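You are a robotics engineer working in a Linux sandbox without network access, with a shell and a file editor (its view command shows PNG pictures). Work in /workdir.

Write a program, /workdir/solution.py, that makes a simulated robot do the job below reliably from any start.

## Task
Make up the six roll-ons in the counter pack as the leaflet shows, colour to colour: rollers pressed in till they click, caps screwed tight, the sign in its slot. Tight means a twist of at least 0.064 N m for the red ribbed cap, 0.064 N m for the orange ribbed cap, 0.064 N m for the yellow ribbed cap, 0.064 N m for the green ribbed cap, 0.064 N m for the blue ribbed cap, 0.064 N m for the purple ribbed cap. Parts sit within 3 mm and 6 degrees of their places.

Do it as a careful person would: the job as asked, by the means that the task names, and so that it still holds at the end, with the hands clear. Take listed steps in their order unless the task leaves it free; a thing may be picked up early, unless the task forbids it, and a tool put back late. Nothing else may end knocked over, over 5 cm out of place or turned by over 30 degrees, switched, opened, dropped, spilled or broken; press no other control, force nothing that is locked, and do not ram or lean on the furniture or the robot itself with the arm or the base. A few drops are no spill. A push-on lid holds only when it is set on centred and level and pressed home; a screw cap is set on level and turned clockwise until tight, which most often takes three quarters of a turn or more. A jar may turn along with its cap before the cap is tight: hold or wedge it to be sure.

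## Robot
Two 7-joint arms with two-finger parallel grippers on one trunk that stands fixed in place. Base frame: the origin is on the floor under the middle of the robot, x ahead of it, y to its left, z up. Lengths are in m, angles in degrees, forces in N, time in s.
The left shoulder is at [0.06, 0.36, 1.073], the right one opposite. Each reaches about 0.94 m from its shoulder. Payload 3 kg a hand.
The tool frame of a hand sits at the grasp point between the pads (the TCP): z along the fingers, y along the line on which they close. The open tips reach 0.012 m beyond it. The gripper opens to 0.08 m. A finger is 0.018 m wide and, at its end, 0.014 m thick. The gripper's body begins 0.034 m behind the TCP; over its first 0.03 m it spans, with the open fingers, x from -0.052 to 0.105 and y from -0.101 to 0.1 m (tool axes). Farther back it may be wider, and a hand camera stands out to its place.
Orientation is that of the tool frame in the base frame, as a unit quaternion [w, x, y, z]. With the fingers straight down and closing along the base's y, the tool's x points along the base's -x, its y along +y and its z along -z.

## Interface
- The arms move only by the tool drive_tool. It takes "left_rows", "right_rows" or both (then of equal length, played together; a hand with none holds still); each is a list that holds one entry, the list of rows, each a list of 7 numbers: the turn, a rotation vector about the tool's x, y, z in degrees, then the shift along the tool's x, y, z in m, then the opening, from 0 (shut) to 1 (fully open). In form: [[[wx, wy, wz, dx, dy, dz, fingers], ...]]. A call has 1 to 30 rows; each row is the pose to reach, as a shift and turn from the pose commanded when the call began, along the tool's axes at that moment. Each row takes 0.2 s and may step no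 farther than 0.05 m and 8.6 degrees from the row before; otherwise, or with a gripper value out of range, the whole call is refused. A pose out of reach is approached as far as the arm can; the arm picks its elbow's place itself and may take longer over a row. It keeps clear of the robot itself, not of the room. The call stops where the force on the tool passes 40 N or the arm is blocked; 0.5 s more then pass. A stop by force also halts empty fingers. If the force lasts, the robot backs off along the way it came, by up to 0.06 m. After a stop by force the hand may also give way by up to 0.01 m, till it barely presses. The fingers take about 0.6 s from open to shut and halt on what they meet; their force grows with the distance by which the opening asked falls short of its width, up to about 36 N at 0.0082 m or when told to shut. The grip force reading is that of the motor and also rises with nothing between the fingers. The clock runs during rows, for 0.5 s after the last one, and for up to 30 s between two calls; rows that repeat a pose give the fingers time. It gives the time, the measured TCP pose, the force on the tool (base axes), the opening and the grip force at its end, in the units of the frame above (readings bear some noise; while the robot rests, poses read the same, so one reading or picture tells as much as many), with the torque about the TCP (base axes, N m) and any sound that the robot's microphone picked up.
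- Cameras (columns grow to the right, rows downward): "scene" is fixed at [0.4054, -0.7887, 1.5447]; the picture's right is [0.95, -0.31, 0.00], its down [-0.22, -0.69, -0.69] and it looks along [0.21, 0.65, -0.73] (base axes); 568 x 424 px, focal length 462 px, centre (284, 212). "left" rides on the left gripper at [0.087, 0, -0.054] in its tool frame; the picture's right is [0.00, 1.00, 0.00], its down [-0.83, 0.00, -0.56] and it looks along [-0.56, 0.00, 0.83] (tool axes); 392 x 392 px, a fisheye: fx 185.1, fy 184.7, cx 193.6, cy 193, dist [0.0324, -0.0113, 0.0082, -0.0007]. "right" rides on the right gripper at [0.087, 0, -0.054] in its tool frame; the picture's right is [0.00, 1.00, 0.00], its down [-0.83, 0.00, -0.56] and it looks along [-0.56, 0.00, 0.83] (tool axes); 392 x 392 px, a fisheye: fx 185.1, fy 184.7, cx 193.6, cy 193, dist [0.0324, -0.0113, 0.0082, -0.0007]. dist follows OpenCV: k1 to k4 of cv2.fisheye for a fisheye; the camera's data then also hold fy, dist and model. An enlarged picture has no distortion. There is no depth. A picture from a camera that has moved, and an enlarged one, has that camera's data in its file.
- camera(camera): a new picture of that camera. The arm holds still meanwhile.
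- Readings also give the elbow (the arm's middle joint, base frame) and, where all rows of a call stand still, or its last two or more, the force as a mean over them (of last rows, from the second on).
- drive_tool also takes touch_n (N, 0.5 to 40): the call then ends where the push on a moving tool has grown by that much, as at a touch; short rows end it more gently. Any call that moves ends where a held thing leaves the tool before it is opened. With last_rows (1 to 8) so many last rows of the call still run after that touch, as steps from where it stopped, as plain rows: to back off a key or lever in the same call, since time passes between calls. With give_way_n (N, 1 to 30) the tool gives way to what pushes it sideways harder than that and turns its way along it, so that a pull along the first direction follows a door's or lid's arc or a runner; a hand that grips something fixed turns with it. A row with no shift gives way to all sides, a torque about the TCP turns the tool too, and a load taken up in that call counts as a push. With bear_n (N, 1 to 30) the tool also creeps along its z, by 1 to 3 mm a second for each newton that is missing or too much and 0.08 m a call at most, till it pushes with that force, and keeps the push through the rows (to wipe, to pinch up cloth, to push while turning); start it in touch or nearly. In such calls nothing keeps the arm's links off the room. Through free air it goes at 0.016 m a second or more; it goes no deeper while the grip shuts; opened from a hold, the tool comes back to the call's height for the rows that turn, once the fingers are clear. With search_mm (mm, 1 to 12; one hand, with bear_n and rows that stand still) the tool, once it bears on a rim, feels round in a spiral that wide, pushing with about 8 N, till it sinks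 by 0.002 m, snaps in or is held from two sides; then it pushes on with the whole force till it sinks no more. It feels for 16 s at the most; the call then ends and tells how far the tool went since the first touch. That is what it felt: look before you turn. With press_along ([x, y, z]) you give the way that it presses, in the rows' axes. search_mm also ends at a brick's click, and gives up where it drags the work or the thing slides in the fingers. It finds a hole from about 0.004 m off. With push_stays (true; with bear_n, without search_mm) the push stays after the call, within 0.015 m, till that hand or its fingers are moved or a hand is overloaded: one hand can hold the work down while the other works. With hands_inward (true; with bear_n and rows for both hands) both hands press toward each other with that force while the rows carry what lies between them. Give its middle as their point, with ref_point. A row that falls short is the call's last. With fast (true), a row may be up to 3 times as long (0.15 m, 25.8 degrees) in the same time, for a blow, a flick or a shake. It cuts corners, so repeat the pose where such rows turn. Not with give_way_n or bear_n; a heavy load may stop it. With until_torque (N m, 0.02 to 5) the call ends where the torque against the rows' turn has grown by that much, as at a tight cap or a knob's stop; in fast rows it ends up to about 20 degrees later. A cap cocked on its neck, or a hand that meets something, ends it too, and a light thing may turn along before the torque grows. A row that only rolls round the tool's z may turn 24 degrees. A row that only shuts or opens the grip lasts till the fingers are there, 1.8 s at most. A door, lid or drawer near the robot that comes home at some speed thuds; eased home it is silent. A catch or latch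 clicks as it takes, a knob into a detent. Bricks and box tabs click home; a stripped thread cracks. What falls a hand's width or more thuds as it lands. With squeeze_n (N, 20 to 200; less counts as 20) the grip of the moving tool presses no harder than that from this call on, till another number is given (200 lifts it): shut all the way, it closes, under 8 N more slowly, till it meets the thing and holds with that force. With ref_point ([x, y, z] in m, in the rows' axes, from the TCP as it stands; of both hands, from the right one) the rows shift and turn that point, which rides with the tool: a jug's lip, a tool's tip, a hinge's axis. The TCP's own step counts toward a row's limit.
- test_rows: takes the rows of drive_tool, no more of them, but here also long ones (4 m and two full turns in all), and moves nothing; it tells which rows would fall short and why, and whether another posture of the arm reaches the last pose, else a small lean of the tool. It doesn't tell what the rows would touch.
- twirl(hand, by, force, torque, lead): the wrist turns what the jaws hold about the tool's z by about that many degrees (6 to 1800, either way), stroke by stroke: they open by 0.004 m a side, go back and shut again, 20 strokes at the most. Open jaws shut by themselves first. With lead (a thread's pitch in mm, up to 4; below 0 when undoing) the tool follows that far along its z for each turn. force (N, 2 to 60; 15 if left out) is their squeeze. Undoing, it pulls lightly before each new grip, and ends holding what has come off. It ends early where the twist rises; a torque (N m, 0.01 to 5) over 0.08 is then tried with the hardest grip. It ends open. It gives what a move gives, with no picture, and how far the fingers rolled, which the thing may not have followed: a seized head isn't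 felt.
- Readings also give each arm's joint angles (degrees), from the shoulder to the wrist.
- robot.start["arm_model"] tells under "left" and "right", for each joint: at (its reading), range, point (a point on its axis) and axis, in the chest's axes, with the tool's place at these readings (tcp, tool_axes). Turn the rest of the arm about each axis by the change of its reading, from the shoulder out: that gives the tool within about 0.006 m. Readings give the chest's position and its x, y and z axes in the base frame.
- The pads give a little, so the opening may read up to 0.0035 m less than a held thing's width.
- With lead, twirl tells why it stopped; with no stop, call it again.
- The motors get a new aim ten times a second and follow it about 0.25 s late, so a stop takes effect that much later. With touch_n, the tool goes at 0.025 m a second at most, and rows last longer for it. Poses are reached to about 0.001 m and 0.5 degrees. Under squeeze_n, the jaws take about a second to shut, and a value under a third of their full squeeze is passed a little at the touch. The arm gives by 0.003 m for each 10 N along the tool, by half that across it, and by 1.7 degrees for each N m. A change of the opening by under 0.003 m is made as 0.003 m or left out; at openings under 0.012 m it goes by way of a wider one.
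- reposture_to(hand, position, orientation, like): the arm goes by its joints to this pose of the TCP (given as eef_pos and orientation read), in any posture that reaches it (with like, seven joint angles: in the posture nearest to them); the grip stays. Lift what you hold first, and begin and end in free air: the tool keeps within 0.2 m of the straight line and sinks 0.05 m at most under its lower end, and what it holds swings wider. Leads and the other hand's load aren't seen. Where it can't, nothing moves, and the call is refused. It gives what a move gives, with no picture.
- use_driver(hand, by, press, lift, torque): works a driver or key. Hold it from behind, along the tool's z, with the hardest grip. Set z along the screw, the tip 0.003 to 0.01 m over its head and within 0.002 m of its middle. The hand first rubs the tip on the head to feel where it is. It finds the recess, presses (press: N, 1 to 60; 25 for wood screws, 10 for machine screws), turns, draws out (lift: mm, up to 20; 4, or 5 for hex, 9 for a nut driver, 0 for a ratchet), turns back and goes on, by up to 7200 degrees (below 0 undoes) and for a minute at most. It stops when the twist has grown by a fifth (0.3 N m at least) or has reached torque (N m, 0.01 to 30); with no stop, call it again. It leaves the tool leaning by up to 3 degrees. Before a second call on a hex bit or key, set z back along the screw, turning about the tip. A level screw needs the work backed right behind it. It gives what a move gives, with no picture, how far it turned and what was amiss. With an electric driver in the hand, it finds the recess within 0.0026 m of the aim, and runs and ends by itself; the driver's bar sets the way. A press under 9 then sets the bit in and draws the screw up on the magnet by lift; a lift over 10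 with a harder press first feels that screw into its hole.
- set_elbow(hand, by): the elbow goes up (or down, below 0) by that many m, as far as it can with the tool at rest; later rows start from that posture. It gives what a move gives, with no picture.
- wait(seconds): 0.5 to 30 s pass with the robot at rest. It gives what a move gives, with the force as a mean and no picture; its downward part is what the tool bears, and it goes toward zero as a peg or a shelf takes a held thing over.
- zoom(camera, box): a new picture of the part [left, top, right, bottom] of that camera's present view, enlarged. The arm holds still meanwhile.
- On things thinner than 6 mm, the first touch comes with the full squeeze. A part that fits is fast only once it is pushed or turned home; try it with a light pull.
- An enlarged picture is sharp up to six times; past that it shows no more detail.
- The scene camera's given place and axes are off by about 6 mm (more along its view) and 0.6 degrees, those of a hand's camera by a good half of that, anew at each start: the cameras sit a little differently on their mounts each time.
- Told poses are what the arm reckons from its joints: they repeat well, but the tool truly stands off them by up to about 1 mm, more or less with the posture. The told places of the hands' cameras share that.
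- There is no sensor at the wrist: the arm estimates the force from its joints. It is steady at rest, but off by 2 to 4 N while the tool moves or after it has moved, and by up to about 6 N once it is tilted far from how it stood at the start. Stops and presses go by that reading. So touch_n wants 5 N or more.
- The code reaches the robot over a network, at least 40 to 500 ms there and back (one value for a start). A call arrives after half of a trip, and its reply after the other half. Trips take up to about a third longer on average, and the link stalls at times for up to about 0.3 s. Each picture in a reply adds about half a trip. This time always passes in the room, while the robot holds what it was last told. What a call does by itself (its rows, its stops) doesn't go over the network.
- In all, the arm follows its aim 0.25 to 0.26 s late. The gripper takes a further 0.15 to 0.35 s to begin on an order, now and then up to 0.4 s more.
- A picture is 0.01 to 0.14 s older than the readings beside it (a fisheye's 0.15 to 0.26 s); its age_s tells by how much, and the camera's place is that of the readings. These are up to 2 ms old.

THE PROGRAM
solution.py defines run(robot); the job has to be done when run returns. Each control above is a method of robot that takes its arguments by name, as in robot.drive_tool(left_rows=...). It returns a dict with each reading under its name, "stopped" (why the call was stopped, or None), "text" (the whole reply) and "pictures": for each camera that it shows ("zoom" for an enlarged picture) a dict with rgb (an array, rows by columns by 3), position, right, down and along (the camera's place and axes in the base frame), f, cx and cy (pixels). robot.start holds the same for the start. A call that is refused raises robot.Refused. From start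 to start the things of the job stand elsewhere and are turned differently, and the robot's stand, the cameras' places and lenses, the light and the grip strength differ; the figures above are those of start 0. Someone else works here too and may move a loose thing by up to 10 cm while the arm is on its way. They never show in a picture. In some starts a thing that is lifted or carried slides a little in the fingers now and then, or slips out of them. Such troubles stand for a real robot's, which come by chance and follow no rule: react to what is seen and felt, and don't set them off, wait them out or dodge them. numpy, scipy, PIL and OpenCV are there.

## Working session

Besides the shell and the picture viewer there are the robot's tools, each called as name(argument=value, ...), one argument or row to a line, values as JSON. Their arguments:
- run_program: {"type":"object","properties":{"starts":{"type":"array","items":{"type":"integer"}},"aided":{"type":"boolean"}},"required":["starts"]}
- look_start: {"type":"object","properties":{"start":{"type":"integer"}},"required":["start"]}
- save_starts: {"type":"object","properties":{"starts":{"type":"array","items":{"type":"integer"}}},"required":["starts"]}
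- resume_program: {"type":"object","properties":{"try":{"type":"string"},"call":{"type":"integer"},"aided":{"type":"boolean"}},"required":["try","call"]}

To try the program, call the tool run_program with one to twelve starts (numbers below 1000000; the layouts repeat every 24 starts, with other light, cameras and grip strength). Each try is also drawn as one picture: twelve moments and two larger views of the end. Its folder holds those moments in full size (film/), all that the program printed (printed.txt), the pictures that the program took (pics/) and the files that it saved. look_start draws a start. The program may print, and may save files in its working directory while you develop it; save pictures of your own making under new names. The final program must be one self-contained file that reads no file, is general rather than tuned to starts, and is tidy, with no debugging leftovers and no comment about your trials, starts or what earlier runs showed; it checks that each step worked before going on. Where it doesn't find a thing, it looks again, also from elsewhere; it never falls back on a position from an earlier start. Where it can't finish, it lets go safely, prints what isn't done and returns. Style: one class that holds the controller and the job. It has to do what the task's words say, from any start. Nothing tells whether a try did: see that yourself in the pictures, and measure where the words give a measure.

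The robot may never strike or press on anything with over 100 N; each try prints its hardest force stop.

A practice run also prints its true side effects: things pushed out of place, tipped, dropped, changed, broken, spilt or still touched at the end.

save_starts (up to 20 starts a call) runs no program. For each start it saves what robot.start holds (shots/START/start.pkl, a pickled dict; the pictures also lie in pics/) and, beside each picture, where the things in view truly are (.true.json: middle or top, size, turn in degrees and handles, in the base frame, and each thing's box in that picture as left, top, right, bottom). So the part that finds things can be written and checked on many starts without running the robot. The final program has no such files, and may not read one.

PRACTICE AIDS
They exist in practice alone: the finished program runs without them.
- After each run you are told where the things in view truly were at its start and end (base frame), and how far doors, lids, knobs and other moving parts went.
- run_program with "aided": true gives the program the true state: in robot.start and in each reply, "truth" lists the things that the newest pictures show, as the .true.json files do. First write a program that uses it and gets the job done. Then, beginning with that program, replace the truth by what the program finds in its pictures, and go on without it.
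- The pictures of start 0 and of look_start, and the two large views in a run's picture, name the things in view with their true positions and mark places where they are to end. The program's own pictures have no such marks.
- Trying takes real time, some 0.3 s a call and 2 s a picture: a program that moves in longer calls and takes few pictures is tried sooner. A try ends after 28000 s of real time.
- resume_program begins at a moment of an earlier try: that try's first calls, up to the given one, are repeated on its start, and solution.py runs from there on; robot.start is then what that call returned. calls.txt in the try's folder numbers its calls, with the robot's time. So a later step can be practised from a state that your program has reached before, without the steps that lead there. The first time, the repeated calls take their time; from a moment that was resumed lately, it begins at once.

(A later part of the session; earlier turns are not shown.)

run_program(
  starts=[3],
  aided=true,
)

```text
start 3: the program ran to its end; ended at 3 s after 10 calls; force stops 0; side effects: none; picture: runs/003_start3/film.png
truly, at the start (base frame, m): counter pack middle [0.729, 0.082, 0.755], turned -102.0 degrees; red slim bottle middle [0.804, 0.493, 0.778], turned -17.0 degrees; orange slim bottle middle [0.834, 0.337, 0.778], turned 11.0 degrees; green slim bottle middle [0.833, 0.553, 0.756], turned -84.0 degrees; blue slim bottle middle [0.717, 0.249, 0.772], turned 171.0 degrees; purple slim bottle middle [0.766, 0.3, 0.782], turned 27.0 degrees; black sign middle [0.841, 0.436, 0.805], turned -84.0 degrees; roller plug middle [0.602, -0.258, 0.747], turned -52.0 degrees; red ribbed cap middle [0.927, -0.361, 0.75], turned -5.0 degrees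; roller plug middle [0.753, -0.114, 0.753], turned -138.0 degrees; orange ribbed cap middle [0.79, -0.206, 0.757], turned -102.0 degrees; roller plug middle [0.665, -0.315, 0.753], turned 12.0 degrees; yellow ribbed cap middle [0.719, -0.065, 0.75], turned 34.0 degrees; roller plug middle [0.819, -0.124, 0.753], turned -79.0 degrees; green ribbed cap middle [0.651, -0.135, 0.757], turned -151.0 degrees; roller plug middle [0.913, -0.226, 0.747], turned -75.0 degrees
truly, at the end (base frame, m): counter pack middle [0.729, 0.082, 0.755], turned -102.0 degrees; red slim bottle middle [0.804, 0.493, 0.778], turned -17.0 degrees; orange slim bottle middle [0.834, 0.337, 0.778], turned 11.0 degrees; green slim bottle middle [0.833, 0.553, 0.756], turned -84.0 degrees; blue slim bottle middle [0.717, 0.249, 0.772], turned 171.0 degrees; purple slim bottle middle [0.766, 0.3, 0.782], turned 27.0 degrees; black sign middle [0.841, 0.436, 0.805], turned -84.0 degrees; roller plug middle [0.602, -0.258, 0.747], turned -52.0 degrees; red ribbed cap middle [0.927, -0.361, 0.75], turned -5.0 degrees; roller plug middle [0.753, -0.114, 0.753], turned -138.0 degrees; orange ribbed cap middle [0.79, -0.206, 0.757], turned -102.0 degrees; roller plug middle [0.665, -0.315, 0.753], turned 12.0 degrees; yellow ribbed cap middle [0.719, -0.065, 0.75], turned 34.0 degrees; roller plug middle [0.819, -0.124, 0.753], turned -79.0 degrees; green ribbed cap middle [0.651, -0.135, 0.757], turned -151.0 degrees; roller plug middle [0.913, -0.226, 0.747], turned -75.0 degrees
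aw": 34.0, "tilt": 90, "foot_top_z": [0.735, 0.765]}, {"name": "roller plug", "centre": [0.819, -0.124, 0.753], "size": [0.014, 0.014, 0.021], "yaw": -79.0, "tilt": 90, "foot_top_z": [0.745, 0.761]}, {"name": "green ribbed cap", "centre": [0.651, -0.135, 0.757], "size": [0.021, 0.021, 0.028], "yaw": -151.0, "tilt": 90, "foot_top_z": [0.742, 0.771]}, {"name": "roller plug", "centre": [0.913, -0.226, 0.747], "size": [0.014, 0.014, 0.021], "yaw": -75.0, "tilt": 90, "foot_top_z": [0.739, 0.755]}]
0.96 times; it has an f, cx and cy of its own dict_keys(['stopped', 'text', '0.96 times; it has an f, cx and cy of its own', 'truth', 'pictures']) {'position': array([0.4906, 0.1686, 1.1407]), 'right': array([-5.e-04,  1.e+00, -1.e-04]), 'down': array([8.274e-01, 5.000e-04, 5.616e-01]), 'along': array([ 5.616e-01,  2.000e-04, -8.274e-01]), 'f': 178.2, 'cx': 192.6, 'cy': 252.1, 'age_s': 0.195} (392, 392, 3)
2.10 times; it has an f, cx and cy of its own dict_keys(['stopped', 'text', '2.10 times; it has an f, cx and cy of its own', 'truth', 'pictures']) {'position': array([ 0.5157, -0.236 ,  1.0784]), 'right': array([-1.e-04,  1.e+00,  1.e-04]), 'down': array([ 0.8273, -0.    ,  0.5618]), 'along': array([ 5.618e-01,  2.000e-04, -8.273e-01]), 'f': 387.9, 'cx': 233.5, 'cy': 231.9, 'age_s': 0.186} (392, 392, 3)
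t: 3.2
left_eef_pos: [0.5773, 0.1683, 1.0671]
left_orientation: [0.0, 0.0, 1.0, 0.0]
left_force: [-0.9, -0.3, 1.7]
left_moment: [0.09, 0.01, 0.06]
left_opening: 0.08
left_grasp_force: 0.1
left_joint angles: [15.8, 1.0, 4.6, 118.0, -0.1, 61.1, 20.4]
left_elbow: [0.1419, 0.3299, 1.3881]
right_eef_pos: [0.6018, -0.2362, 1.025]
right_orientation: [0.0, 0.0, 1.0, 0.0]
right_force: [-0.2, -0.9, -1.0]
right_moment: [0.01, -0.07, -0.08]
right_opening: 0.08
right_grasp_force: 0.1
right_joint angles: [8.3, 4.1, 4.6, 120.5, -0.4, 55.4, 13.1]
right_elbow: [0.1629, -0.3382, 1.3821]
left joints allow a turn about the tool's z of: [220.0, -90.0]
chest position: [-0.0002, 0.0001, 1.0731]
chest axes: [[1.0, 0.0, 0.0001], [0.0, 1.0, 0.0], [-0.0001, 0.0, 1.0]] dict_keys(['stopped', 'text', 't', 'left_eef_pos', 'left_orientation', 'left_force', 'left_moment', 'left_opening', 'left_grasp_force', 'left_joint angles', 'left_elbow', 'right_eef_pos', 'right_orientation', 'right_force', 'right_moment', 'right_opening', 'right_grasp_force', 'right_joint angles', 'right_elbow', "left joints allow a turn about the tool's z of", 'chest position', 'chest axes', 'truth', 'pictures']) dict_keys([])
```

```bash
cd /workdir; ls -R runs/003_start3; cat runs/003_start3/calls.txt; cut -c1-700 runs/003_start3/printed.txt | head -12; python3 - <<'E'
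import cv2,numpy as np,glob
fs=sorted(glob.glob('/workdir/runs/003_start3/pics/*zoom*.png'))
print(fs)
ims=[cv2.imread(f) for f in fs]
print([i.shape for i in ims])
cv2.imwrite('/workdir/tmp/a.png',np.vstack([np.hstack(ims[:3]),np.hstack(ims[3:6])]))
E
```

```text
runs/003_start3:
calls.txt
film
film.png
pics
printed.txt
solution.py

runs/003_start3/film:
00_0s.png
01_0s.png
02_0s.png
03_0s.png
04_0s.png
05_0s.png
06_3s.png
07_3s.png
08_3s.png
09_3s.png
10_3s.png
11_3s.png

runs/003_start3/pics:
000_left.json
000_left.png
000_right.json
000_right.png
000_scene.json
000_scene.png
001_zoom.json
001_zoom.png
002_zoom.json
002_zoom.png
003_zoom.json
003_zoom.png
004_zoom.json
004_zoom.png
005_zoom.json
005_zoom.png
006_zoom.json
006_zoom.png
007_zoom.json
007_zoom.png
008_zoom.json
008_zoom.png
009_zoom.json
009_zoom.png
1 0.1 s zoom
2 0.4 s zoom
3 0.6 s zoom
4 0.9 s zoom
5 1.1 s zoom
6 1.4 s zoom
7 1.7 s zoom
8 1.9 s zoom
9 2.2 s zoom
10 3.2 s drive_tool
[{"name": "counter pack", "centre": [0.729, 0.082, 0.755], "size": [0.19, 0.124, 0.03], "yaw": -102.0, "tilt": 0, "foot_top_z": [0.74, 0.77]}, {"name": "red slim bottle", "centre": [0.804, 0.493, 0.778], "size": [0.02, 0.02, 0.064], "yaw": -17.0, "tilt": 0, "foot_top_z": [0.746, 0.81]}, {"name": "orange slim bottle", "centre": [0.834, 0.337, 0.778], "size": [0.02, 0.02, 0.064], "yaw": 11.0, "tilt": 0, "foot_top_z": [0.746, 0.81]}, {"name": "green slim bottle", "centre": [0.833, 0.553, 0.756], "size": [0.02, 0.02, 0.064], "yaw": -84.0, "tilt": 90, "foot_top_z": [0.746, 0.766]}, {"name": "blue slim bottle", "centre": [0.717, 0.249, 0.772], "size": [0.02, 0.02, 0.064], "yaw": 171.0, "tilt": 0, 
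['Refused', 'start']
2.12 times; it has an f, cx and cy of its own dict_keys(['stopped', 'text', '2.12 times; it has an f, cx and cy of its own', 'truth', 'pictures']) {'position': array([0.3977, 1.0082, 1.2236]), 'right': array([-0.9311, -0.3647,  0.    ]), 'down': array([-0.1441,  0.368 , -0.9186]), 'along': array([ 0.335 , -0.8553, -0.3952]), 'f': 1116.1, 'cx': 599.9, 'cy': 279.8, 'age_s': 0.09} (424, 568, 3)
[{"name": "counter pack", "centre": [0.729, 0.082, 0.755], "size": [0.19, 0.124, 0.03], "yaw": -102.0, "tilt": 0, "foot_top_z": [0.74, 0.77]}, {"name": "red slim bottle", "centre": [0.804, 0.493, 0.778], "size": [0.02, 0.02, 0.064], "yaw": -17.0, "tilt": 0, "foot_top_z": [0.746, 0.81]}, {"name": "orange slim bottle", "centre": [0.834, 0.337, 0.778], "size": [0.02, 0.02, 0.064], "yaw": 11.0, "tilt": 0, "foot_top_z": [0.746, 0.81]}, {"name": "green slim bottle", "centre": [0.833, 0.553, 0.756], "size": [0.02, 0.02, 0.064], "yaw": -84.0, "tilt": 90, "foot_top_z": [0.746, 0.766]}, {"name": "blue slim bottle", "centre": [0.717, 0.249, 0.772], "size": [0.02, 0.02, 0.064], "yaw": 171.0, "tilt": 0, 
0.96 times; it has an f, cx and cy of its own dict_keys(['stopped', 'text', '0.96 times; it has an f, cx and cy of its own', 'truth', 'pictures']) {'position': array([0.4906, 0.1686, 1.1407]), 'right': array([-5.e-04,  1.e+00, -1.e-04]), 'down': array([8.274e-01, 5.000e-04, 5.616e-01]), 'along': array([ 5.616e-01,  2.000e-04, -8.274e-01]), 'f': 178.2, 'cx': 192.6, 'cy': 252.1, 'age_s': 0.195} (392, 392, 3)
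2.10 times; it has an f, cx and cy of its own dict_keys(['stopped', 'text', '2.10 times; it has an f, cx and cy of its own', 'truth', 'pictures']) {'position': array([ 0.5157, -0.236 ,  1.0784]), 'right': array([-1.e-04,  1.e+00,  1.e-04]), 'down': array([ 0.8273, -0.    ,  0.5618]), 'along': array([ 5.618e-01,  2.000e-04, -8.273e-01]), 'f': 387.9, 'cx': 233.5, 'cy': 231.9, 'age_s': 0.186} (392, 392, 3)
t: 3.2
left_eef_pos: [0.5773, 0.1683, 1.0671]
left_orientation: [0.0, 0.0, 1.0, 0.0]
left_force: [-0.9, -0.3, 1.7]
left_moment: [0.09, 0.01, 0.06]
left_opening: 0.08
['/workdir/runs/003_start3/pics/001_zoom.png', '/workdir/runs/003_start3/pics/002_zoom.png', '/workdir/runs/003_start3/pics/003_zoom.png', '/workdir/runs/003_start3/pics/004_zoom.png', '/workdir/runs/003_start3/pics/005_zoom.png', '/workdir/runs/003_start3/pics/006_zoom.png', '/workdir/runs/003_start3/pics/007_zoom.png', '/workdir/runs/003_start3/pics/008_zoom.png', '/workdir/runs/003_start3/pics/009_zoom.png']
[(424, 568, 3), (424, 568, 3), (424, 568, 3), (424, 568, 3), (424, 568, 3), (424, 568, 3), (424, 568, 3), (392, 392, 3), (392, 392, 3)]
```

View /workdir/tmp/a.png

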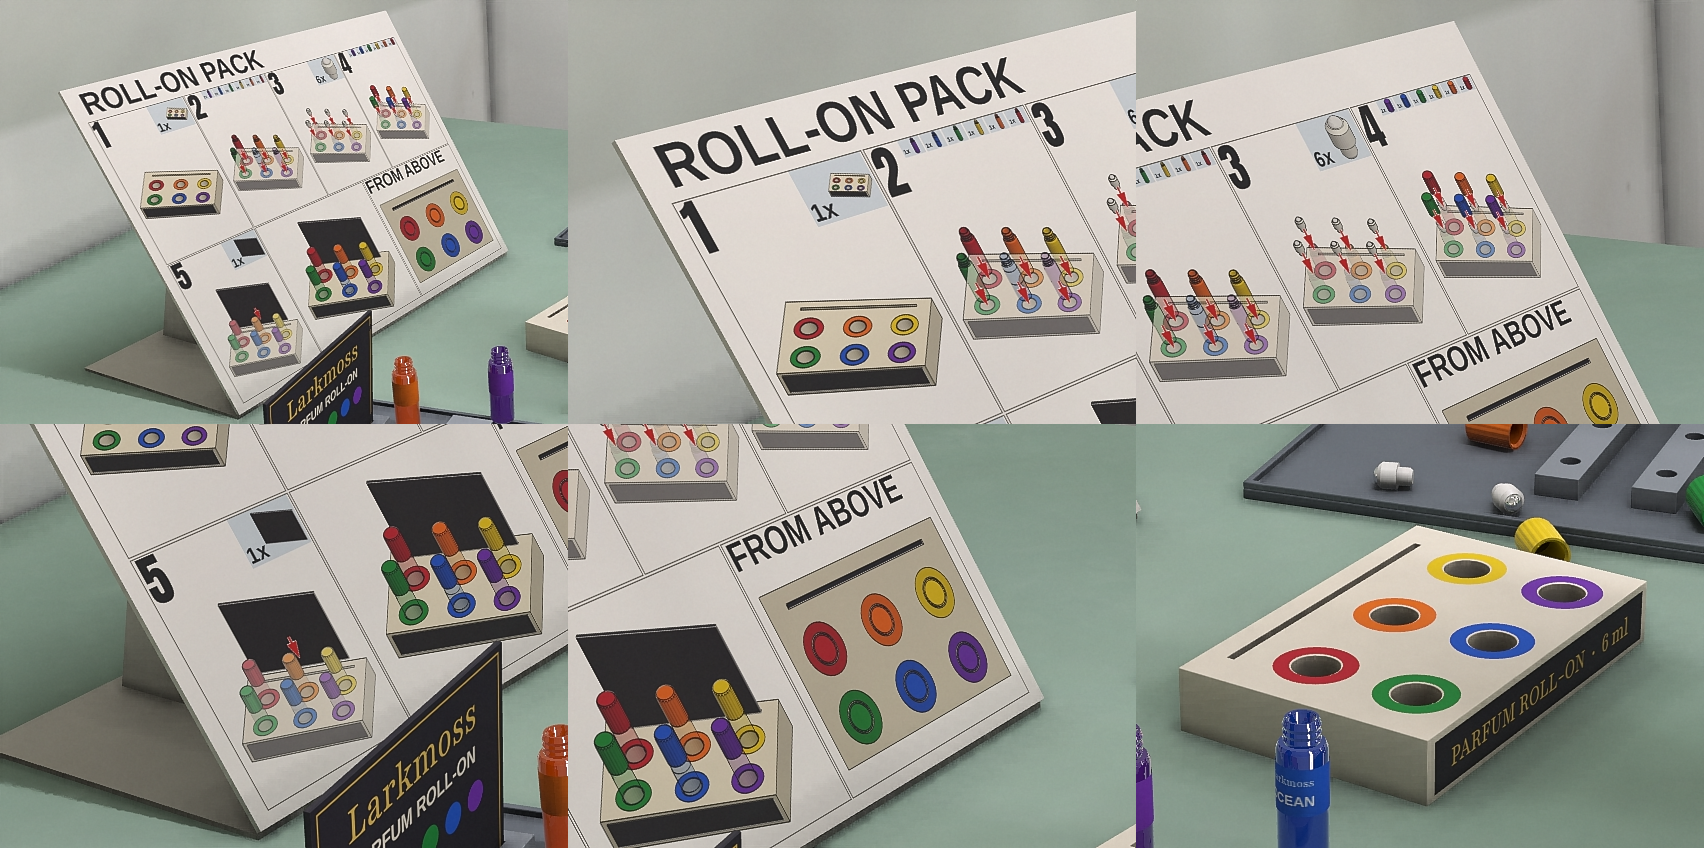

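View /workdir/runs/003_start3/film.png

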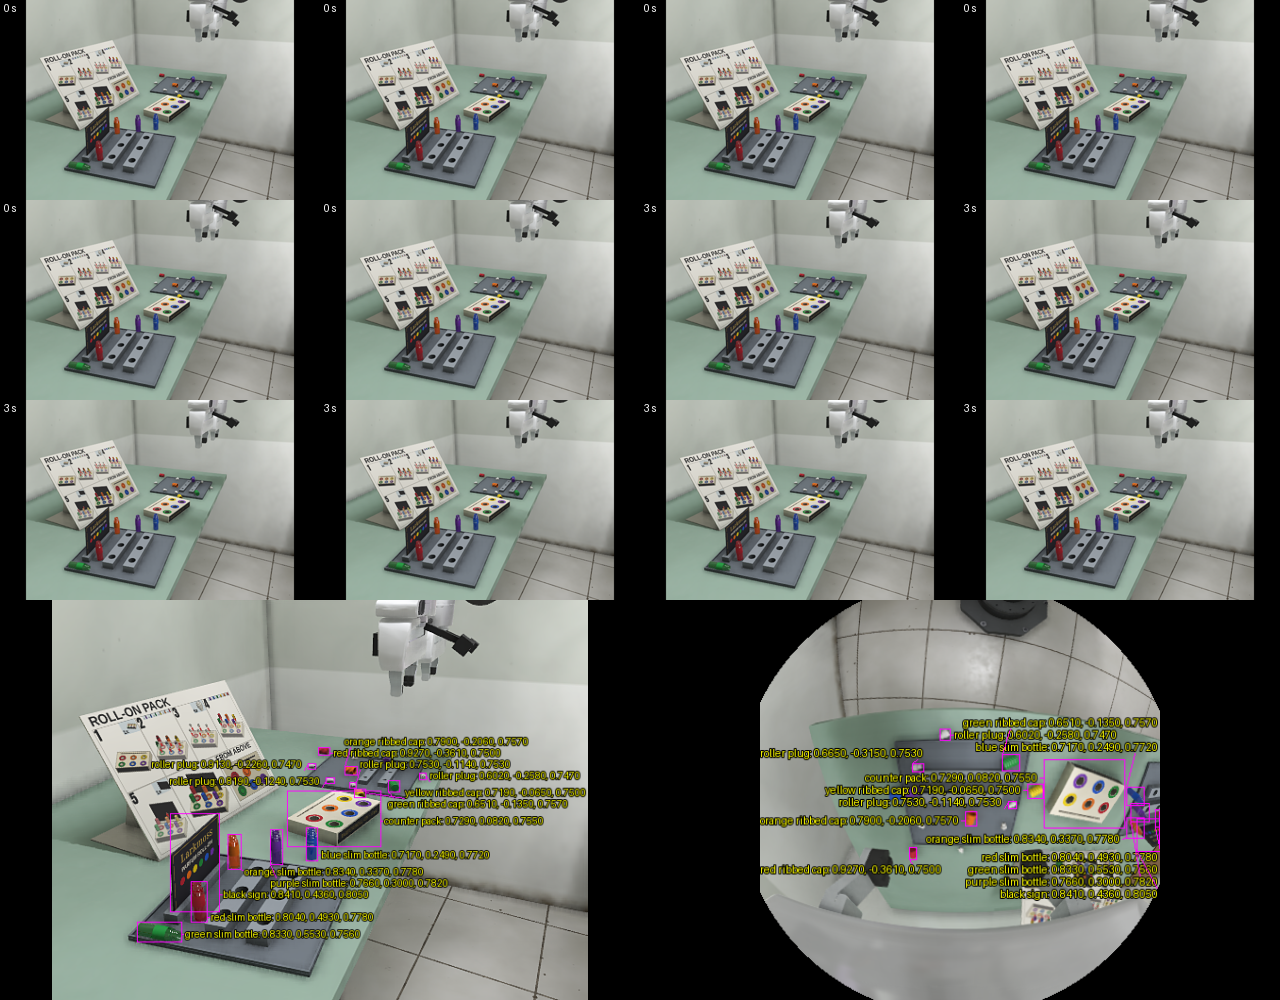

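```bash
cd /workdir; cat > tmp/ov2.py <<'E'
import json,pickle,numpy as np,cv2
L=np.array([.06,.36]);R=np.array([.06,-.36])
for s in range(24):
    T={}
    for c in ['scene','left','right']:
        for t in json.load(open(f'shots/{s}/pics/000_{c}.true.json'))['things']:
            T[(t['name'],tuple(t['centre']))]=t
    T=list(T.values())
    p=[t for t in T if 'pack' in t['name']][0]; c=np.array(p['centre'][:2])
    g=[t for t in T if 'sign' in t['name']][0]
    b=[t for t in T if 'bottle' in t['name']]; o=[t for t in T if 'cap' in t['name'] or 'plug' in t['name']]
    print(s,'pack',p['centre'],p['yaw'],'dL %.2f dR %.2f'%(np.linalg.norm(c-L),np.linalg.norm(c-R)),'sign',g['centre'],g['yaw'],g['tilt'],'| bot tilt',[t['tilt'] for t in b],'max %.2f'%max(np.linalg.norm(t['centre'][:2]-L) for t in b),'| small',sorted(set(t['tilt'] for t in o)),sorted(set(t['centre'][2] for t in o)),'max %.2f'%max(np.linalg.norm(t['centre'][:2]-R) for t in o))
E
python3 tmp/ov2.py
```

```text
0 pack [0.683, -0.066, 0.755] 71.0 dL 0.75 dR 0.69 sign [0.813, 0.26, 0.805] -89.0 3 | bot tilt [90, 0, 0, 0, 0, 75] max 0.73 | small [90] [0.747, 0.75, 0.753, 0.756, 0.757] max 0.78
1 pack [0.8, 0.139, 0.755] 72.0 dL 0.77 dR 0.89 sign [0.851, 0.435, 0.805] -90.0 3 | bot tilt [0, 0, 90, 0, 0, 0] max 0.86 | small [90] [0.747, 0.75, 0.753, 0.757] max 0.85
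2 pack [0.72, 0.092, 0.755] -76.0 dL 0.71 dR 0.80 sign [0.788, 0.433, 0.805] -78.0 3 | bot tilt [0, 0, 90, 0, 0, 71] max 0.73 | small [90] [0.747, 0.75, 0.753, 0.757] max 0.88
3 pack [0.729, 0.082, 0.755] -102.0 dL 0.72 dR 0.80 sign [0.841, 0.436, 0.805] -84.0 5 | bot tilt [0, 0, 90, 0, 0] max 0.80 | small [90] [0.747, 0.75, 0.753, 0.757] max 0.87
4 pack [0.79, 0.04, 0.755] 71.0 dL 0.80 dR 0.83 sign [0.813, 0.376, 0.805] -88.0 3 | bot tilt [0, 0, 0, 90, 0, 0] max 0.75 | small [90] [0.747, 0.75, 0.753, 0.757] max 0.83
5 pack [0.648, 0.12, 0.755] 166.0 dL 0.64 dR 0.76 sign [0.82, 0.445, 0.805] -104.0 3 | bot tilt [90, 0, 90, 90, 0, 0] max 0.83 | small [90] [0.747, 0.751, 0.753, 0.756, 0.757] max 0.86
6 pack [0.814, 0.097, 0.755] 147.0 dL 0.80 dR 0.88 sign [0.857, 0.387, 0.805] -98.0 3 | bot tilt [0, 0, 90, 0, 0, 0] max 0.75 | small [90] [0.747, 0.753, 0.757] max 0.80
7 pack [0.731, 0.075, 0.755] -16.0 dL 0.73 dR 0.80 sign [0.779, 0.439, 0.805] -87.0 3 | bot tilt [90, 0, 0, 90, 0, 0] max 0.81 | small [90] [0.747, 0.753, 0.756, 0.757] max 0.70
8 pack [0.726, 0.095, 0.755] -66.0 dL 0.72 dR 0.81 sign [0.786, 0.441, 0.805] -98.0 3 | bot tilt [0, 0, 0, 90, 90, 0] max 0.82 | small [90] [0.747, 0.75, 0.753, 0.757] max 0.77
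9 pack [0.791, 0.166, 0.755] -11.0 dL 0.76 dR 0.90 sign [0.851, 0.435, 0.805] -90.0 3 | bot tilt [0, 0, 0, 0, 90, 0] max 0.83 | small [90] [0.747, 0.75, 0.751, 0.753, 0.757] max 0.87
10 pack [0.825, 0.099, 0.755] -3.0 dL 0.81 dR 0.89 sign [0.851, 0.335, 0.805] -90.0 3 | bot tilt [90, 0, 0, 0, 0, 0] max 0.76 | small [90] [0.747, 0.753, 0.756, 0.757] max 0.86
11 pack [0.689, 0.195, 0.755] -174.0 dL 0.65 dR 0.84 sign [0.79, 0.485, 0.805] -87.0 3 | bot tilt [0, 0, 0, 90, 0, 0] max 0.81 | small [90] [0.747, 0.75, 0.753, 0.757] max 0.88
12 pack [0.768, 0.142, 0.755] 167.0 dL 0.74 dR 0.87 sign [0.801, 0.435, 0.805] -90.0 3 | bot tilt [0, 0, 0, 0, 90, 0] max 0.80 | small [90] [0.747, 0.75, 0.753, 0.757] max 0.84
13 pack [0.652, -0.034, 0.755] -54.0 dL 0.71 dR 0.68 sign [0.816, 0.281, 0.805] -89.0 5 | bot tilt [90, 0, 0, 0, 0, 27] max 0.79 | small [90] [0.747, 0.753, 0.756, 0.757] max 0.80
14 pack [0.661, 0.105, 0.755] 30.0 dL 0.65 dR 0.76 sign [0.821, 0.461, 0.805] -90.0 5 | bot tilt [0, 0, 90, 32, 0, 0] max 0.80 | small [90] [0.747, 0.75, 0.751, 0.753, 0.757] max 0.78
15 pack [0.783, 0.156, 0.755] -174.0 dL 0.75 dR 0.89 sign [0.839, 0.422, 0.805] -84.0 3 | bot tilt [0, 0, 0, 0, 76, 0] max 0.75 | small [90] [0.747, 0.751, 0.753, 0.757] max 0.87
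16 pack [0.673, 0.115, 0.755] -93.0 dL 0.66 dR 0.78 sign [0.801, 0.435, 0.805] -90.0 3 | bot tilt [0, 0, 70, 0, 90, 76] max 0.69 | small [90] [0.747, 0.75, 0.753, 0.757] max 0.84
17 pack [0.781, 0.227, 0.755] -176.0 dL 0.73 dR 0.93 sign [0.801, 0.485, 0.805] -90.0 3 | bot tilt [0, 0, 0, 0, 0, 0] max 0.71 | small [90] [0.747, 0.75, 0.753, 0.756, 0.757] max 0.81
18 pack [0.762, 0.035, 0.755] 22.0 dL 0.77 dR 0.81 sign [0.851, 0.335, 0.805] -90.0 3 | bot tilt [0, 0, 90, 90, 0, 90] max 0.86 | small [90] [0.747, 0.753, 0.757] max 0.81
19 pack [0.754, 0.124, 0.755] -58.0 dL 0.73 dR 0.85 sign [0.827, 0.444, 0.805] -80.0 3 | bot tilt [0, 90, 0, 90, 0, 0] max 0.64 | small [90] [0.747, 0.751, 0.757] max 0.85
20 pack [0.732, 0.029, 0.755] -66.0 dL 0.75 dR 0.78 sign [0.78, 0.322, 0.805] -90.0 3 | bot tilt [0, 90, 0, 0, 0, 0] max 0.81 | small [90] [0.747, 0.753, 0.756, 0.757] max 0.81
21 pack [0.685, 0.074, 0.755] -161.0 dL 0.69 dR 0.76 sign [0.801, 0.335, 0.805] -90.0 3 | bot tilt [0, 0, 0, 0, 0, 0] max 0.74 | small [90] [0.75, 0.753, 0.757] max 0.77
22 pack [0.722, 0.121, 0.755] 54.0 dL 0.70 dR 0.82 sign [0.799, 0.474, 0.805] -85.0 3 | bot tilt [90, 78, 0, 0, 0, 0] max 0.83 | small [90] [0.747, 0.75, 0.751, 0.753] max 0.87
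23 pack [0.73, 0.037, 0.755] -2.0 dL 0.74 dR 0.78 sign [0.801, 0.385, 0.805] -90.0 3 | bot tilt [0, 90, 0, 0, 0, 0] max 0.83 | small [90] [0.747, 0.75, 0.753, 0.757] max 0.79
```

View /workdir/tmp/sc1.png

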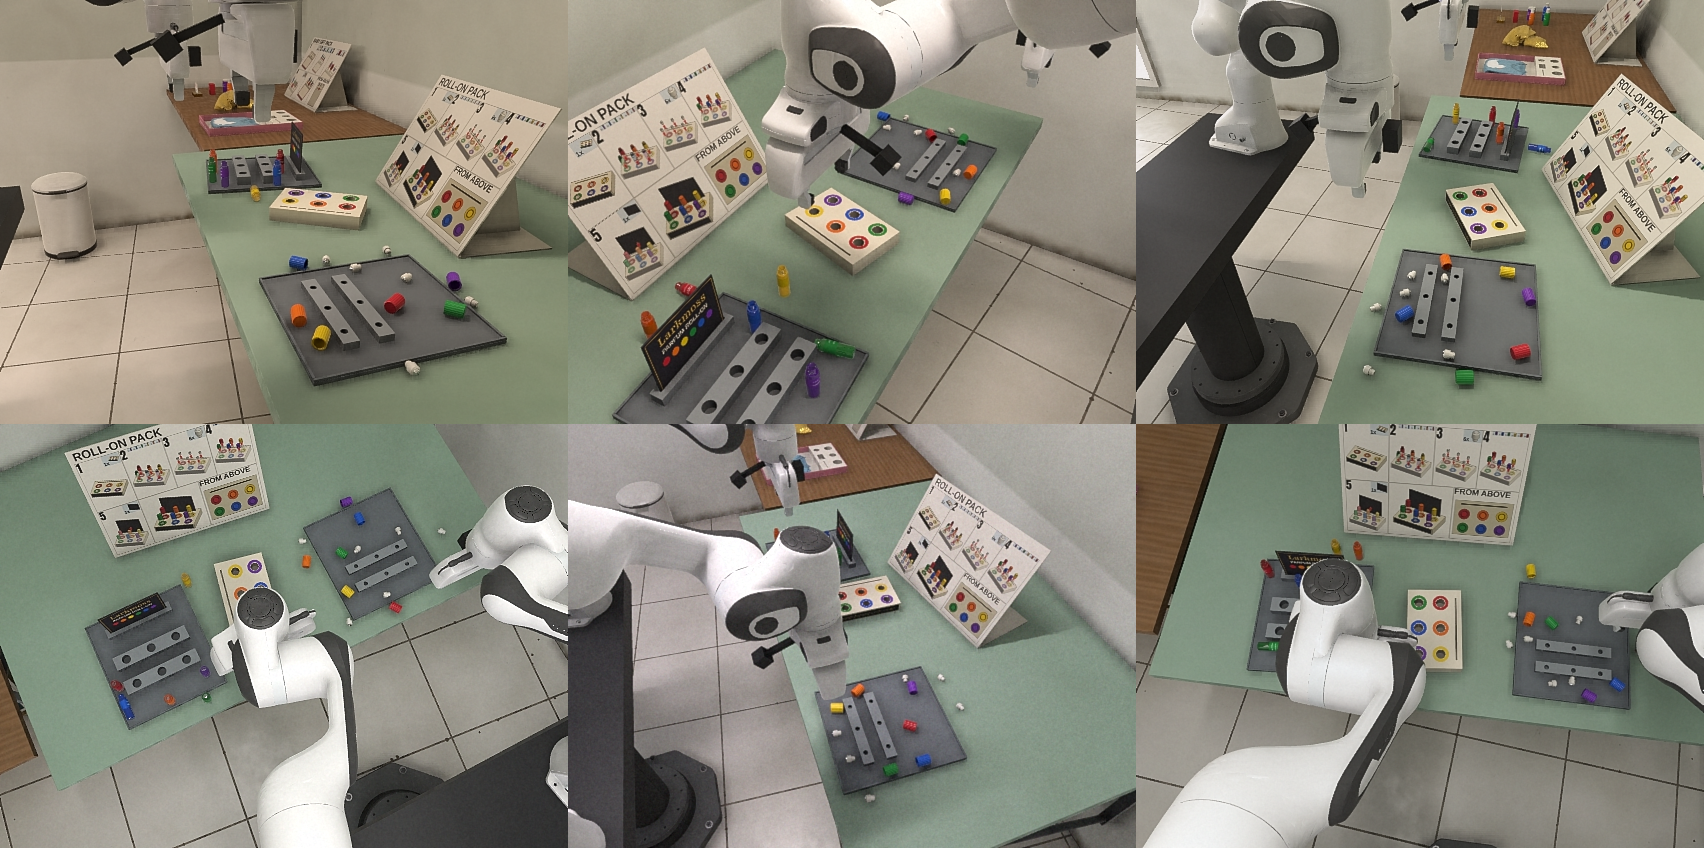

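```bash
mkdir -p /workdir/dev; cd /workdir/dev; cat > lib.py <<'E'
import numpy as np, cv2, json, pickle
from scipy.spatial.transform import Rotation as Rot
np.set_printoptions(precision=4,suppress=True,linewidth=200)
DOWN=np.diag([-1.,1,-1])
def rz(d): return Rot.from_euler('z',d,degrees=True).as_matrix()
def ry(d): return Rot.from_euler('y',d,degrees=True).as_matrix()
def rx(d): return Rot.from_euler('x',d,degrees=True).as_matrix()
def ori(yaw=0,pitch=0,roll=0):
    "pitch>0: fingers point away from the camera side (camera up)"
    return rz(yaw)@DOWN@ry(-pitch)@rx(roll)
def quat(R):
    x,y,z,w=Rot.from_matrix(R).as_quat(); return [float(w),float(x),float(y),float(z)]
def project(p,X):
    X=np.asarray(X,float); d=X-p['position']; x,y,z=d@p['right'],d@p['down'],d@p['along']
    if p.get('model')=='fisheye':
        r=np.hypot(x,y)+1e-12; t=np.arctan2(r,z); k=p['dist']
        td=t*(1+k[0]*t**2+k[1]*t**4+k[2]*t**6+k[3]*t**8)
        return np.stack([p['cx']+p['f']*td*x/r,p['cy']+p['fy']*td*y/r],-1)
    return np.stack([p['cx']+p['f']*x/z,p['cy']+p['f']*y/z],-1)
class Dev:
    def __init__(s,robot):
        s.r=robot; s.st=dict(robot.start); s.open={h:s.st.get(h+'_opening',.08)/.08 for h in('left','right')}
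        s.truth=s.st.get('truth'); s.n=0; s.pics=[]
        s.scene=robot.start['pictures'].get('scene')
    def call(s,name,show=False,**k):
        r=getattr(s.r,name)(**k); s.n+=1
        s.st.update({a:b for a,b in r.items() if a!='pictures'})
        if r.get('truth'): s.truth=r['truth']
        if show or r.get('stopped'):
            keep=[l for l in r['text'].split('\n') if not any(w in l for w in('chest','elbow','joint','orientation'))]
            h=k.get('hand') or ('left' if 'left_rows' in k else 'right')
            both='left_rows' in k and 'right_rows' in k
            o='right_' if h=='left' else 'left_'
            print('[%d %s]'%(s.n,show if isinstance(show,str) else name),' | '.join(l.replace(h+'_','') for l in keep if both or not l.startswith(o)))
        return r
    def pose(s,h):
        w,x,y,z=s.st[h+'_orientation']
        return np.array(s.st[h+'_eef_pos']),Rot.from_quat([x,y,z,w]).as_matrix()
    def path(s,h,pts,step=.048,turn=8.3):
        p,R=s.pose(h); out=[]; o=s.open[h]
        for w in pts:
            p1=p if w[0] is None else np.array(w[0],float); R1=R if len(w)<2 or w[1] is None else w[1]
            o=o if len(w)<3 or w[2] is None else w[2]
            rv=Rot.from_matrix(R.T@R1).as_rotvec()
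            n=max(1,int(np.ceil(max(np.linalg.norm(p1-p)/step,np.degrees(np.linalg.norm(rv))/turn))))
            for i in range(1,n+1): out.append((p+(p1-p)*i/n,R@Rot.from_rotvec(rv*i/n).as_matrix(),o))
            p,R=p1,R1
        return out
    def rows(s,h,path):
        p,R=s.pose(h)
        return [[*map(float,Rot.from_matrix(R.T@b).as_rotvec(degrees=True)),*map(float,R.T@(a-p)),float(o)] for a,b,o in path]
    def move(s,h,*pts,step=.048,turn=8.3,show=False,**k):
        path=s.path(h,pts,step,turn)
        for i in range(0,len(path),30):
            r=s.call('drive_tool',show=show,**{h+'_rows':[s.rows(h,path[i:i+30])]},**k)
            s.open[h]=path[i:i+30][-1][2]
            if r['stopped']: break
        return r
    def rel(s,h,rows,show=False,**k):
        s.open[h]=rows[-1][6]
        return s.call('drive_tool',show=show,**{h+'_rows':[[[float(v) for v in r] for r in rows]]},**k)
    def grip(s,h,o,**k): return s.rel(h,[[0,0,0,0,0,0,o]],**k)
    def cam(s,h):
        if h=='scene': return s.scene
        p,R=s.pose(h)
        return dict(position=p+R@[.087,0,-.054],right=R@[0,1,0],down=R@[-.827,0,-.5623],along=R@[-.5623,0,.827],f=185.1,fy=184.7,cx=193.6,cy=193,dist=[0.0324,-0.0113,0.0082,-0.0007],model='fisheye')
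    def zoom(s,c,X,half):
        p=s.cam(c); u,v=project(p,X); w=p['f']*half/np.linalg.norm(np.array(X)-p['position'])
        W,H=(568,424) if c=='scene' else (392,392)
        box=[max(0,u-w),max(0,v-w*H/W),min(W,u+w),min(H,v+w*H/W)]
        r=s.call('zoom',camera=c,box=[int(round(b)) for b in box]); pic=r['pictures']['zoom']
        return pic
    def thing(s,name,i=0):
        return [t for t in s.truth if name in t['name']][i]
E
cat > mk.sh <<'E'
#!/bin/bash
cat /workdir/dev/lib.py "$@" > /workdir/solution.py
E
chmod +x mk.sh
cat > sheet.py <<'E'
import sys,glob,cv2,numpy as np,os
def sheet(fs,out='/workdir/tmp/a.png',cols=4,size=392):
    ims=[]
    for f in fs:
        i=cv2.imread(f) if isinstance(f,str) else f
        k=size/max(i.shape[:2]); i=cv2.resize(i,None,fx=k,fy=k,interpolation=cv2.INTER_AREA)
        c=np.zeros((size,size,3),np.uint8); c[:i.shape[0],:i.shape[1]]=i[:size,:size]
        if isinstance(f,str): cv2.putText(c,os.path.basename(f)[:-4],(3,12),0,.4,(255,0,255),1)
        ims.append(c)
    while len(ims)%cols: ims.append(np.zeros_like(ims[0]))
    cv2.imwrite(out,np.vstack([np.hstack(ims[i:i+cols]) for i in range(0,len(ims),cols)]))
if __name__=='__main__':
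    run=sys.argv[1]
    d=sorted(glob.glob('/workdir/runs/*'))[-1] if run=='last' else sorted(glob.glob(f'/workdir/runs/{run}*'))[0]
    fs=[f for f in sorted(glob.glob(d+'/pics/*.png')) if not os.path.basename(f).startswith('000')]
    if len(sys.argv)>2 and sys.argv[2]!='all':
        ids=[]
        for a in sys.argv[2].split(','):
            ids+=list(range(int(a.split('-')[0]),int(a.split('-')[-1])+1))
        fs=[f for f in fs if int(os.path.basename(f).split('_')[0]) in ids]
    sheet(fs,cols=int(sys.argv[3]) if len(sys.argv)>3 else 4,size=int(sys.argv[4]) if len(sys.argv)>4 else 392)
E
cat > e1.py <<'E'
def run(robot):
    d=Dev(robot); T=d.truth
    pk=np.array(d.thing('pack')['centre'])
    # top view of the pack: camera straight down
    R=ori(0,-34.2); cam=pk+[0,0,.22]
    d.move('right',([.5,-.3,1.05],DOWN))
    d.move('left',(cam-R@[.087,0,-.054],R),show=True)
    print(d.st['text'])
    d.zoom('left',pk,.11)
    d.zoom('left',pk+[.02,0,.015],.04)
    R=ori(0,0)
    d.move('left',([.6,.25,1.0],R))
    b=np.array([.62,.289,.778])
    d.move('left',(b+[-0.02,0,.07],R))
    d.zoom('left',b,.045); d.zoom('left',b+[0,0,.025],.018)
    d.call('camera',camera='left')
    d.move('left',([.6,.3,1.0],R))
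    R=ori(0,-34.2); cam=np.array([.68,.41,1.05])
    d.move('left',(cam-R@[.087,0,-.054],R),show=True)
    d.zoom('left',[.68,.41,.75],.17)
    cam=np.array([.70,-.25,1.05])
    d.move('right',(cam-R@[.087,0,-.054],R),show=True)
    d.zoom('right',[.70,-.25,.75],.18)
    p=np.array([0.802,-0.264,0.753]); cam=p+[-.03,0,.13]
    d.move('right',(cam-R@[.087,0,-.054],R),show=True)
    d.zoom('right',p,.018)
    p=np.array([0.725,-0.197,0.757])
    d.zoom('right',p,.022)
    R=ori(0,0)
    d.move('right',([.6,-.127,.9],R),([.6,-.127,.79],R))
    d.zoom('right',[0.595,-0.127,0.753],.018)
    d.zoom('right',[0.725,-0.197,0.757],.03)
    d.move('right',([.6,-.127,1.0],R))
    d.move('left',([.6,.25,1.0],ori(0,0)))
    d.move('right',([.6,-.05,.97],ori(90,20),0.3),show=True)
    d.zoom('right',[.6,.25,1.04],.13)
    d.zoom('right',[.6,-.05,.97],.03)
E
./mk.sh e1.py
```

```text
(no output)
```

run_program(
  starts=[2],
  aided=true,
)

```text
start 2: the program ran to its end; ended at 27 s after 25 calls; force stops 0; side effects: none; picture: runs/004_start2/film.png
truly, at the start (base frame, m): counter pack middle [0.72, 0.092, 0.755], turned -76.0 degrees; red slim bottle middle [0.589, 0.484, 0.778], turned -121.0 degrees; orange slim bottle middle [0.62, 0.289, 0.778], turned 27.0 degrees; yellow slim bottle middle [0.771, 0.531, 0.756], turned 103.0 degrees; green slim bottle middle [0.624, 0.357, 0.778], turned -88.0 degrees; blue slim bottle middle [0.767, 0.337, 0.778], turned 40.0 degrees; purple slim bottle middle [0.61, 0.333, 0.765], turned -25.0 degrees; black sign middle [0.788, 0.433, 0.805], turned -78.0 degrees; roller plug middle [0.802, -0.264, 0.753], turned 101.0 degrees; red ribbed cap middle [0.725, -0.197, 0.757], turned 12.0 degrees; roller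 plug middle [0.607, -0.386, 0.747], turned -172.0 degrees; orange ribbed cap middle [0.679, -0.334, 0.757], turned -146.0 degrees; roller plug middle [0.825, -0.321, 0.753], turned -178.0 degrees; yellow ribbed cap middle [0.923, -0.166, 0.75], turned -151.0 degrees; roller plug middle [0.595, -0.127, 0.753], turned -177.0 degrees; green ribbed cap middle [0.545, -0.244, 0.75], turned -126.0 degrees
truly, at the end (base frame, m): counter pack middle [0.72, 0.092, 0.755], turned -76.0 degrees; red slim bottle middle [0.589, 0.484, 0.778], turned -121.0 degrees; orange slim bottle middle [0.62, 0.289, 0.778], turned 27.0 degrees; yellow slim bottle middle [0.771, 0.531, 0.756], turned 103.0 degrees; green slim bottle middle [0.624, 0.357, 0.778], turned -88.0 degrees; blue slim bottle middle [0.767, 0.337, 0.778], turned 40.0 degrees; purple slim bottle middle [0.61, 0.333, 0.765], turned -25.0 degrees; black sign middle [0.788, 0.433, 0.805], turned -78.0 degrees; roller plug middle [0.802, -0.264, 0.753], turned 101.0 degrees; red ribbed cap middle [0.725, -0.197, 0.757], turned 12.0 degrees; roller plug middle [0.607, -0.386, 0.747], turned -172.0 degrees; orange ribbed cap middle [0.679, -0.334, 0.757], turned -146.0 degrees; roller plug middle [0.825, -0.321, 0.753], turned -178.0 degrees; yellow ribbed cap middle [0.923, -0.166, 0.75], turned -151.0 degrees; roller plug middle [0.595, -0.127, 0.753], turned -177.0 degrees; green ribbed cap middle [0.545, -0.244, 0.75], turned -126.0 degrees
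[2 drive_tool] t: 3.4 | eef_pos: [0.7148, 0.1023, 0.9162] | force: [1.3, -0.6, 1.4] | moment: [-0.21, -0.07, -0.14] | opening: 0.0799 | grasp_force: 0.1 | left hand out of reach, approached as far as the arm can: row 6 (row 6: the arm is stretched; short by 0.013 m and 1.0 degrees)
t: 3.4
left_eef_pos: [0.7148, 0.1023, 0.9162]
left_orientation: [-0.241, 0.0, 0.971, 0.002]
left_force: [1.3, -0.6, 1.4]
left_moment: [-0.21, -0.07, -0.14]
left_opening: 0.0799
left_grasp_force: 0.1
left_joint angles: [17.0, 68.8, 5.5, 29.5, 4.3, 108.2, 20.5]
left_elbow: [0.3679, 0.258, 1.1109]
left hand out of reach, approached as far as the arm can: row 6 (row 6: the arm is stretched; short by 0.013 m and 1.0 degrees)
right_eef_pos: [0.5001, -0.2998, 1.0503]
right_orientation: [0.0, 0.0, 1.0, 0.0]
right_force: [0.5, 0.2, 0.0]
right_moment: [0.07, -0.22, -0.15]
right_opening: 0.0799
right_grasp_force: 0.0
right_joint angles: [4.9, -16.4, 2.8, 139.7, 0.9, 56.6, 7.1]
right_elbow: [0.05, -0.3571, 1.3989]
left joints allow a turn about the tool's z of: [230.0, -100.0]
chest position: [-0.0002, 0.0001, 1.0731]
chest axes: [[1.0, 0.0, 0.0001], [0.0, 1.0, 0.0], [-0.0001, 0.0, 1.0]]
[11 drive_tool] t: 12.8 | eef_pos: [0.7211, 0.4095, 0.9562] | force: [2.8, -0.2, 1.2] | moment: [-0.06, 0.12, 0.03] | opening: 0.0799 | grasp_force: 0.1
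[13 drive_tool] t: 15.4 | eef_pos: [0.7274, -0.2532, 0.9611] | force: [1.7, -1.0, 0.2] | moment: [0.14, 0.04, -0.25] | opening: 0.0799 | grasp_force: 0.0 | right hand out of reach, approached as far as the arm can: row 6 (row 6: the arm is stretched; short by 0.015 m and 2.0 degrees)
[15 drive_tool] t: 16.4 | eef_pos: [0.7286, -0.2527, 0.9574] | force: [1.2, 1.0, -1.7] | moment: [-0.08, 0.17, -0.12] | opening: 0.0799 | grasp_force: 0.0 | right hand out of reach, approached as far as the arm can: row 1 (row 1: the arm is stretched; short by 0.034 m and 0.0 degrees)
[23 drive_tool] t: 26.5 | eef_pos: [0.5998, -0.0505, 0.9705] | force: [0.9, 0.1, -0.2] | moment: [0.12, 0.05, -0.06] | opening: 0.0238 | grasp_force: 0.1
```

```bash
cd /workdir; python3 dev/sheet.py last
```

```text
(no output)
```

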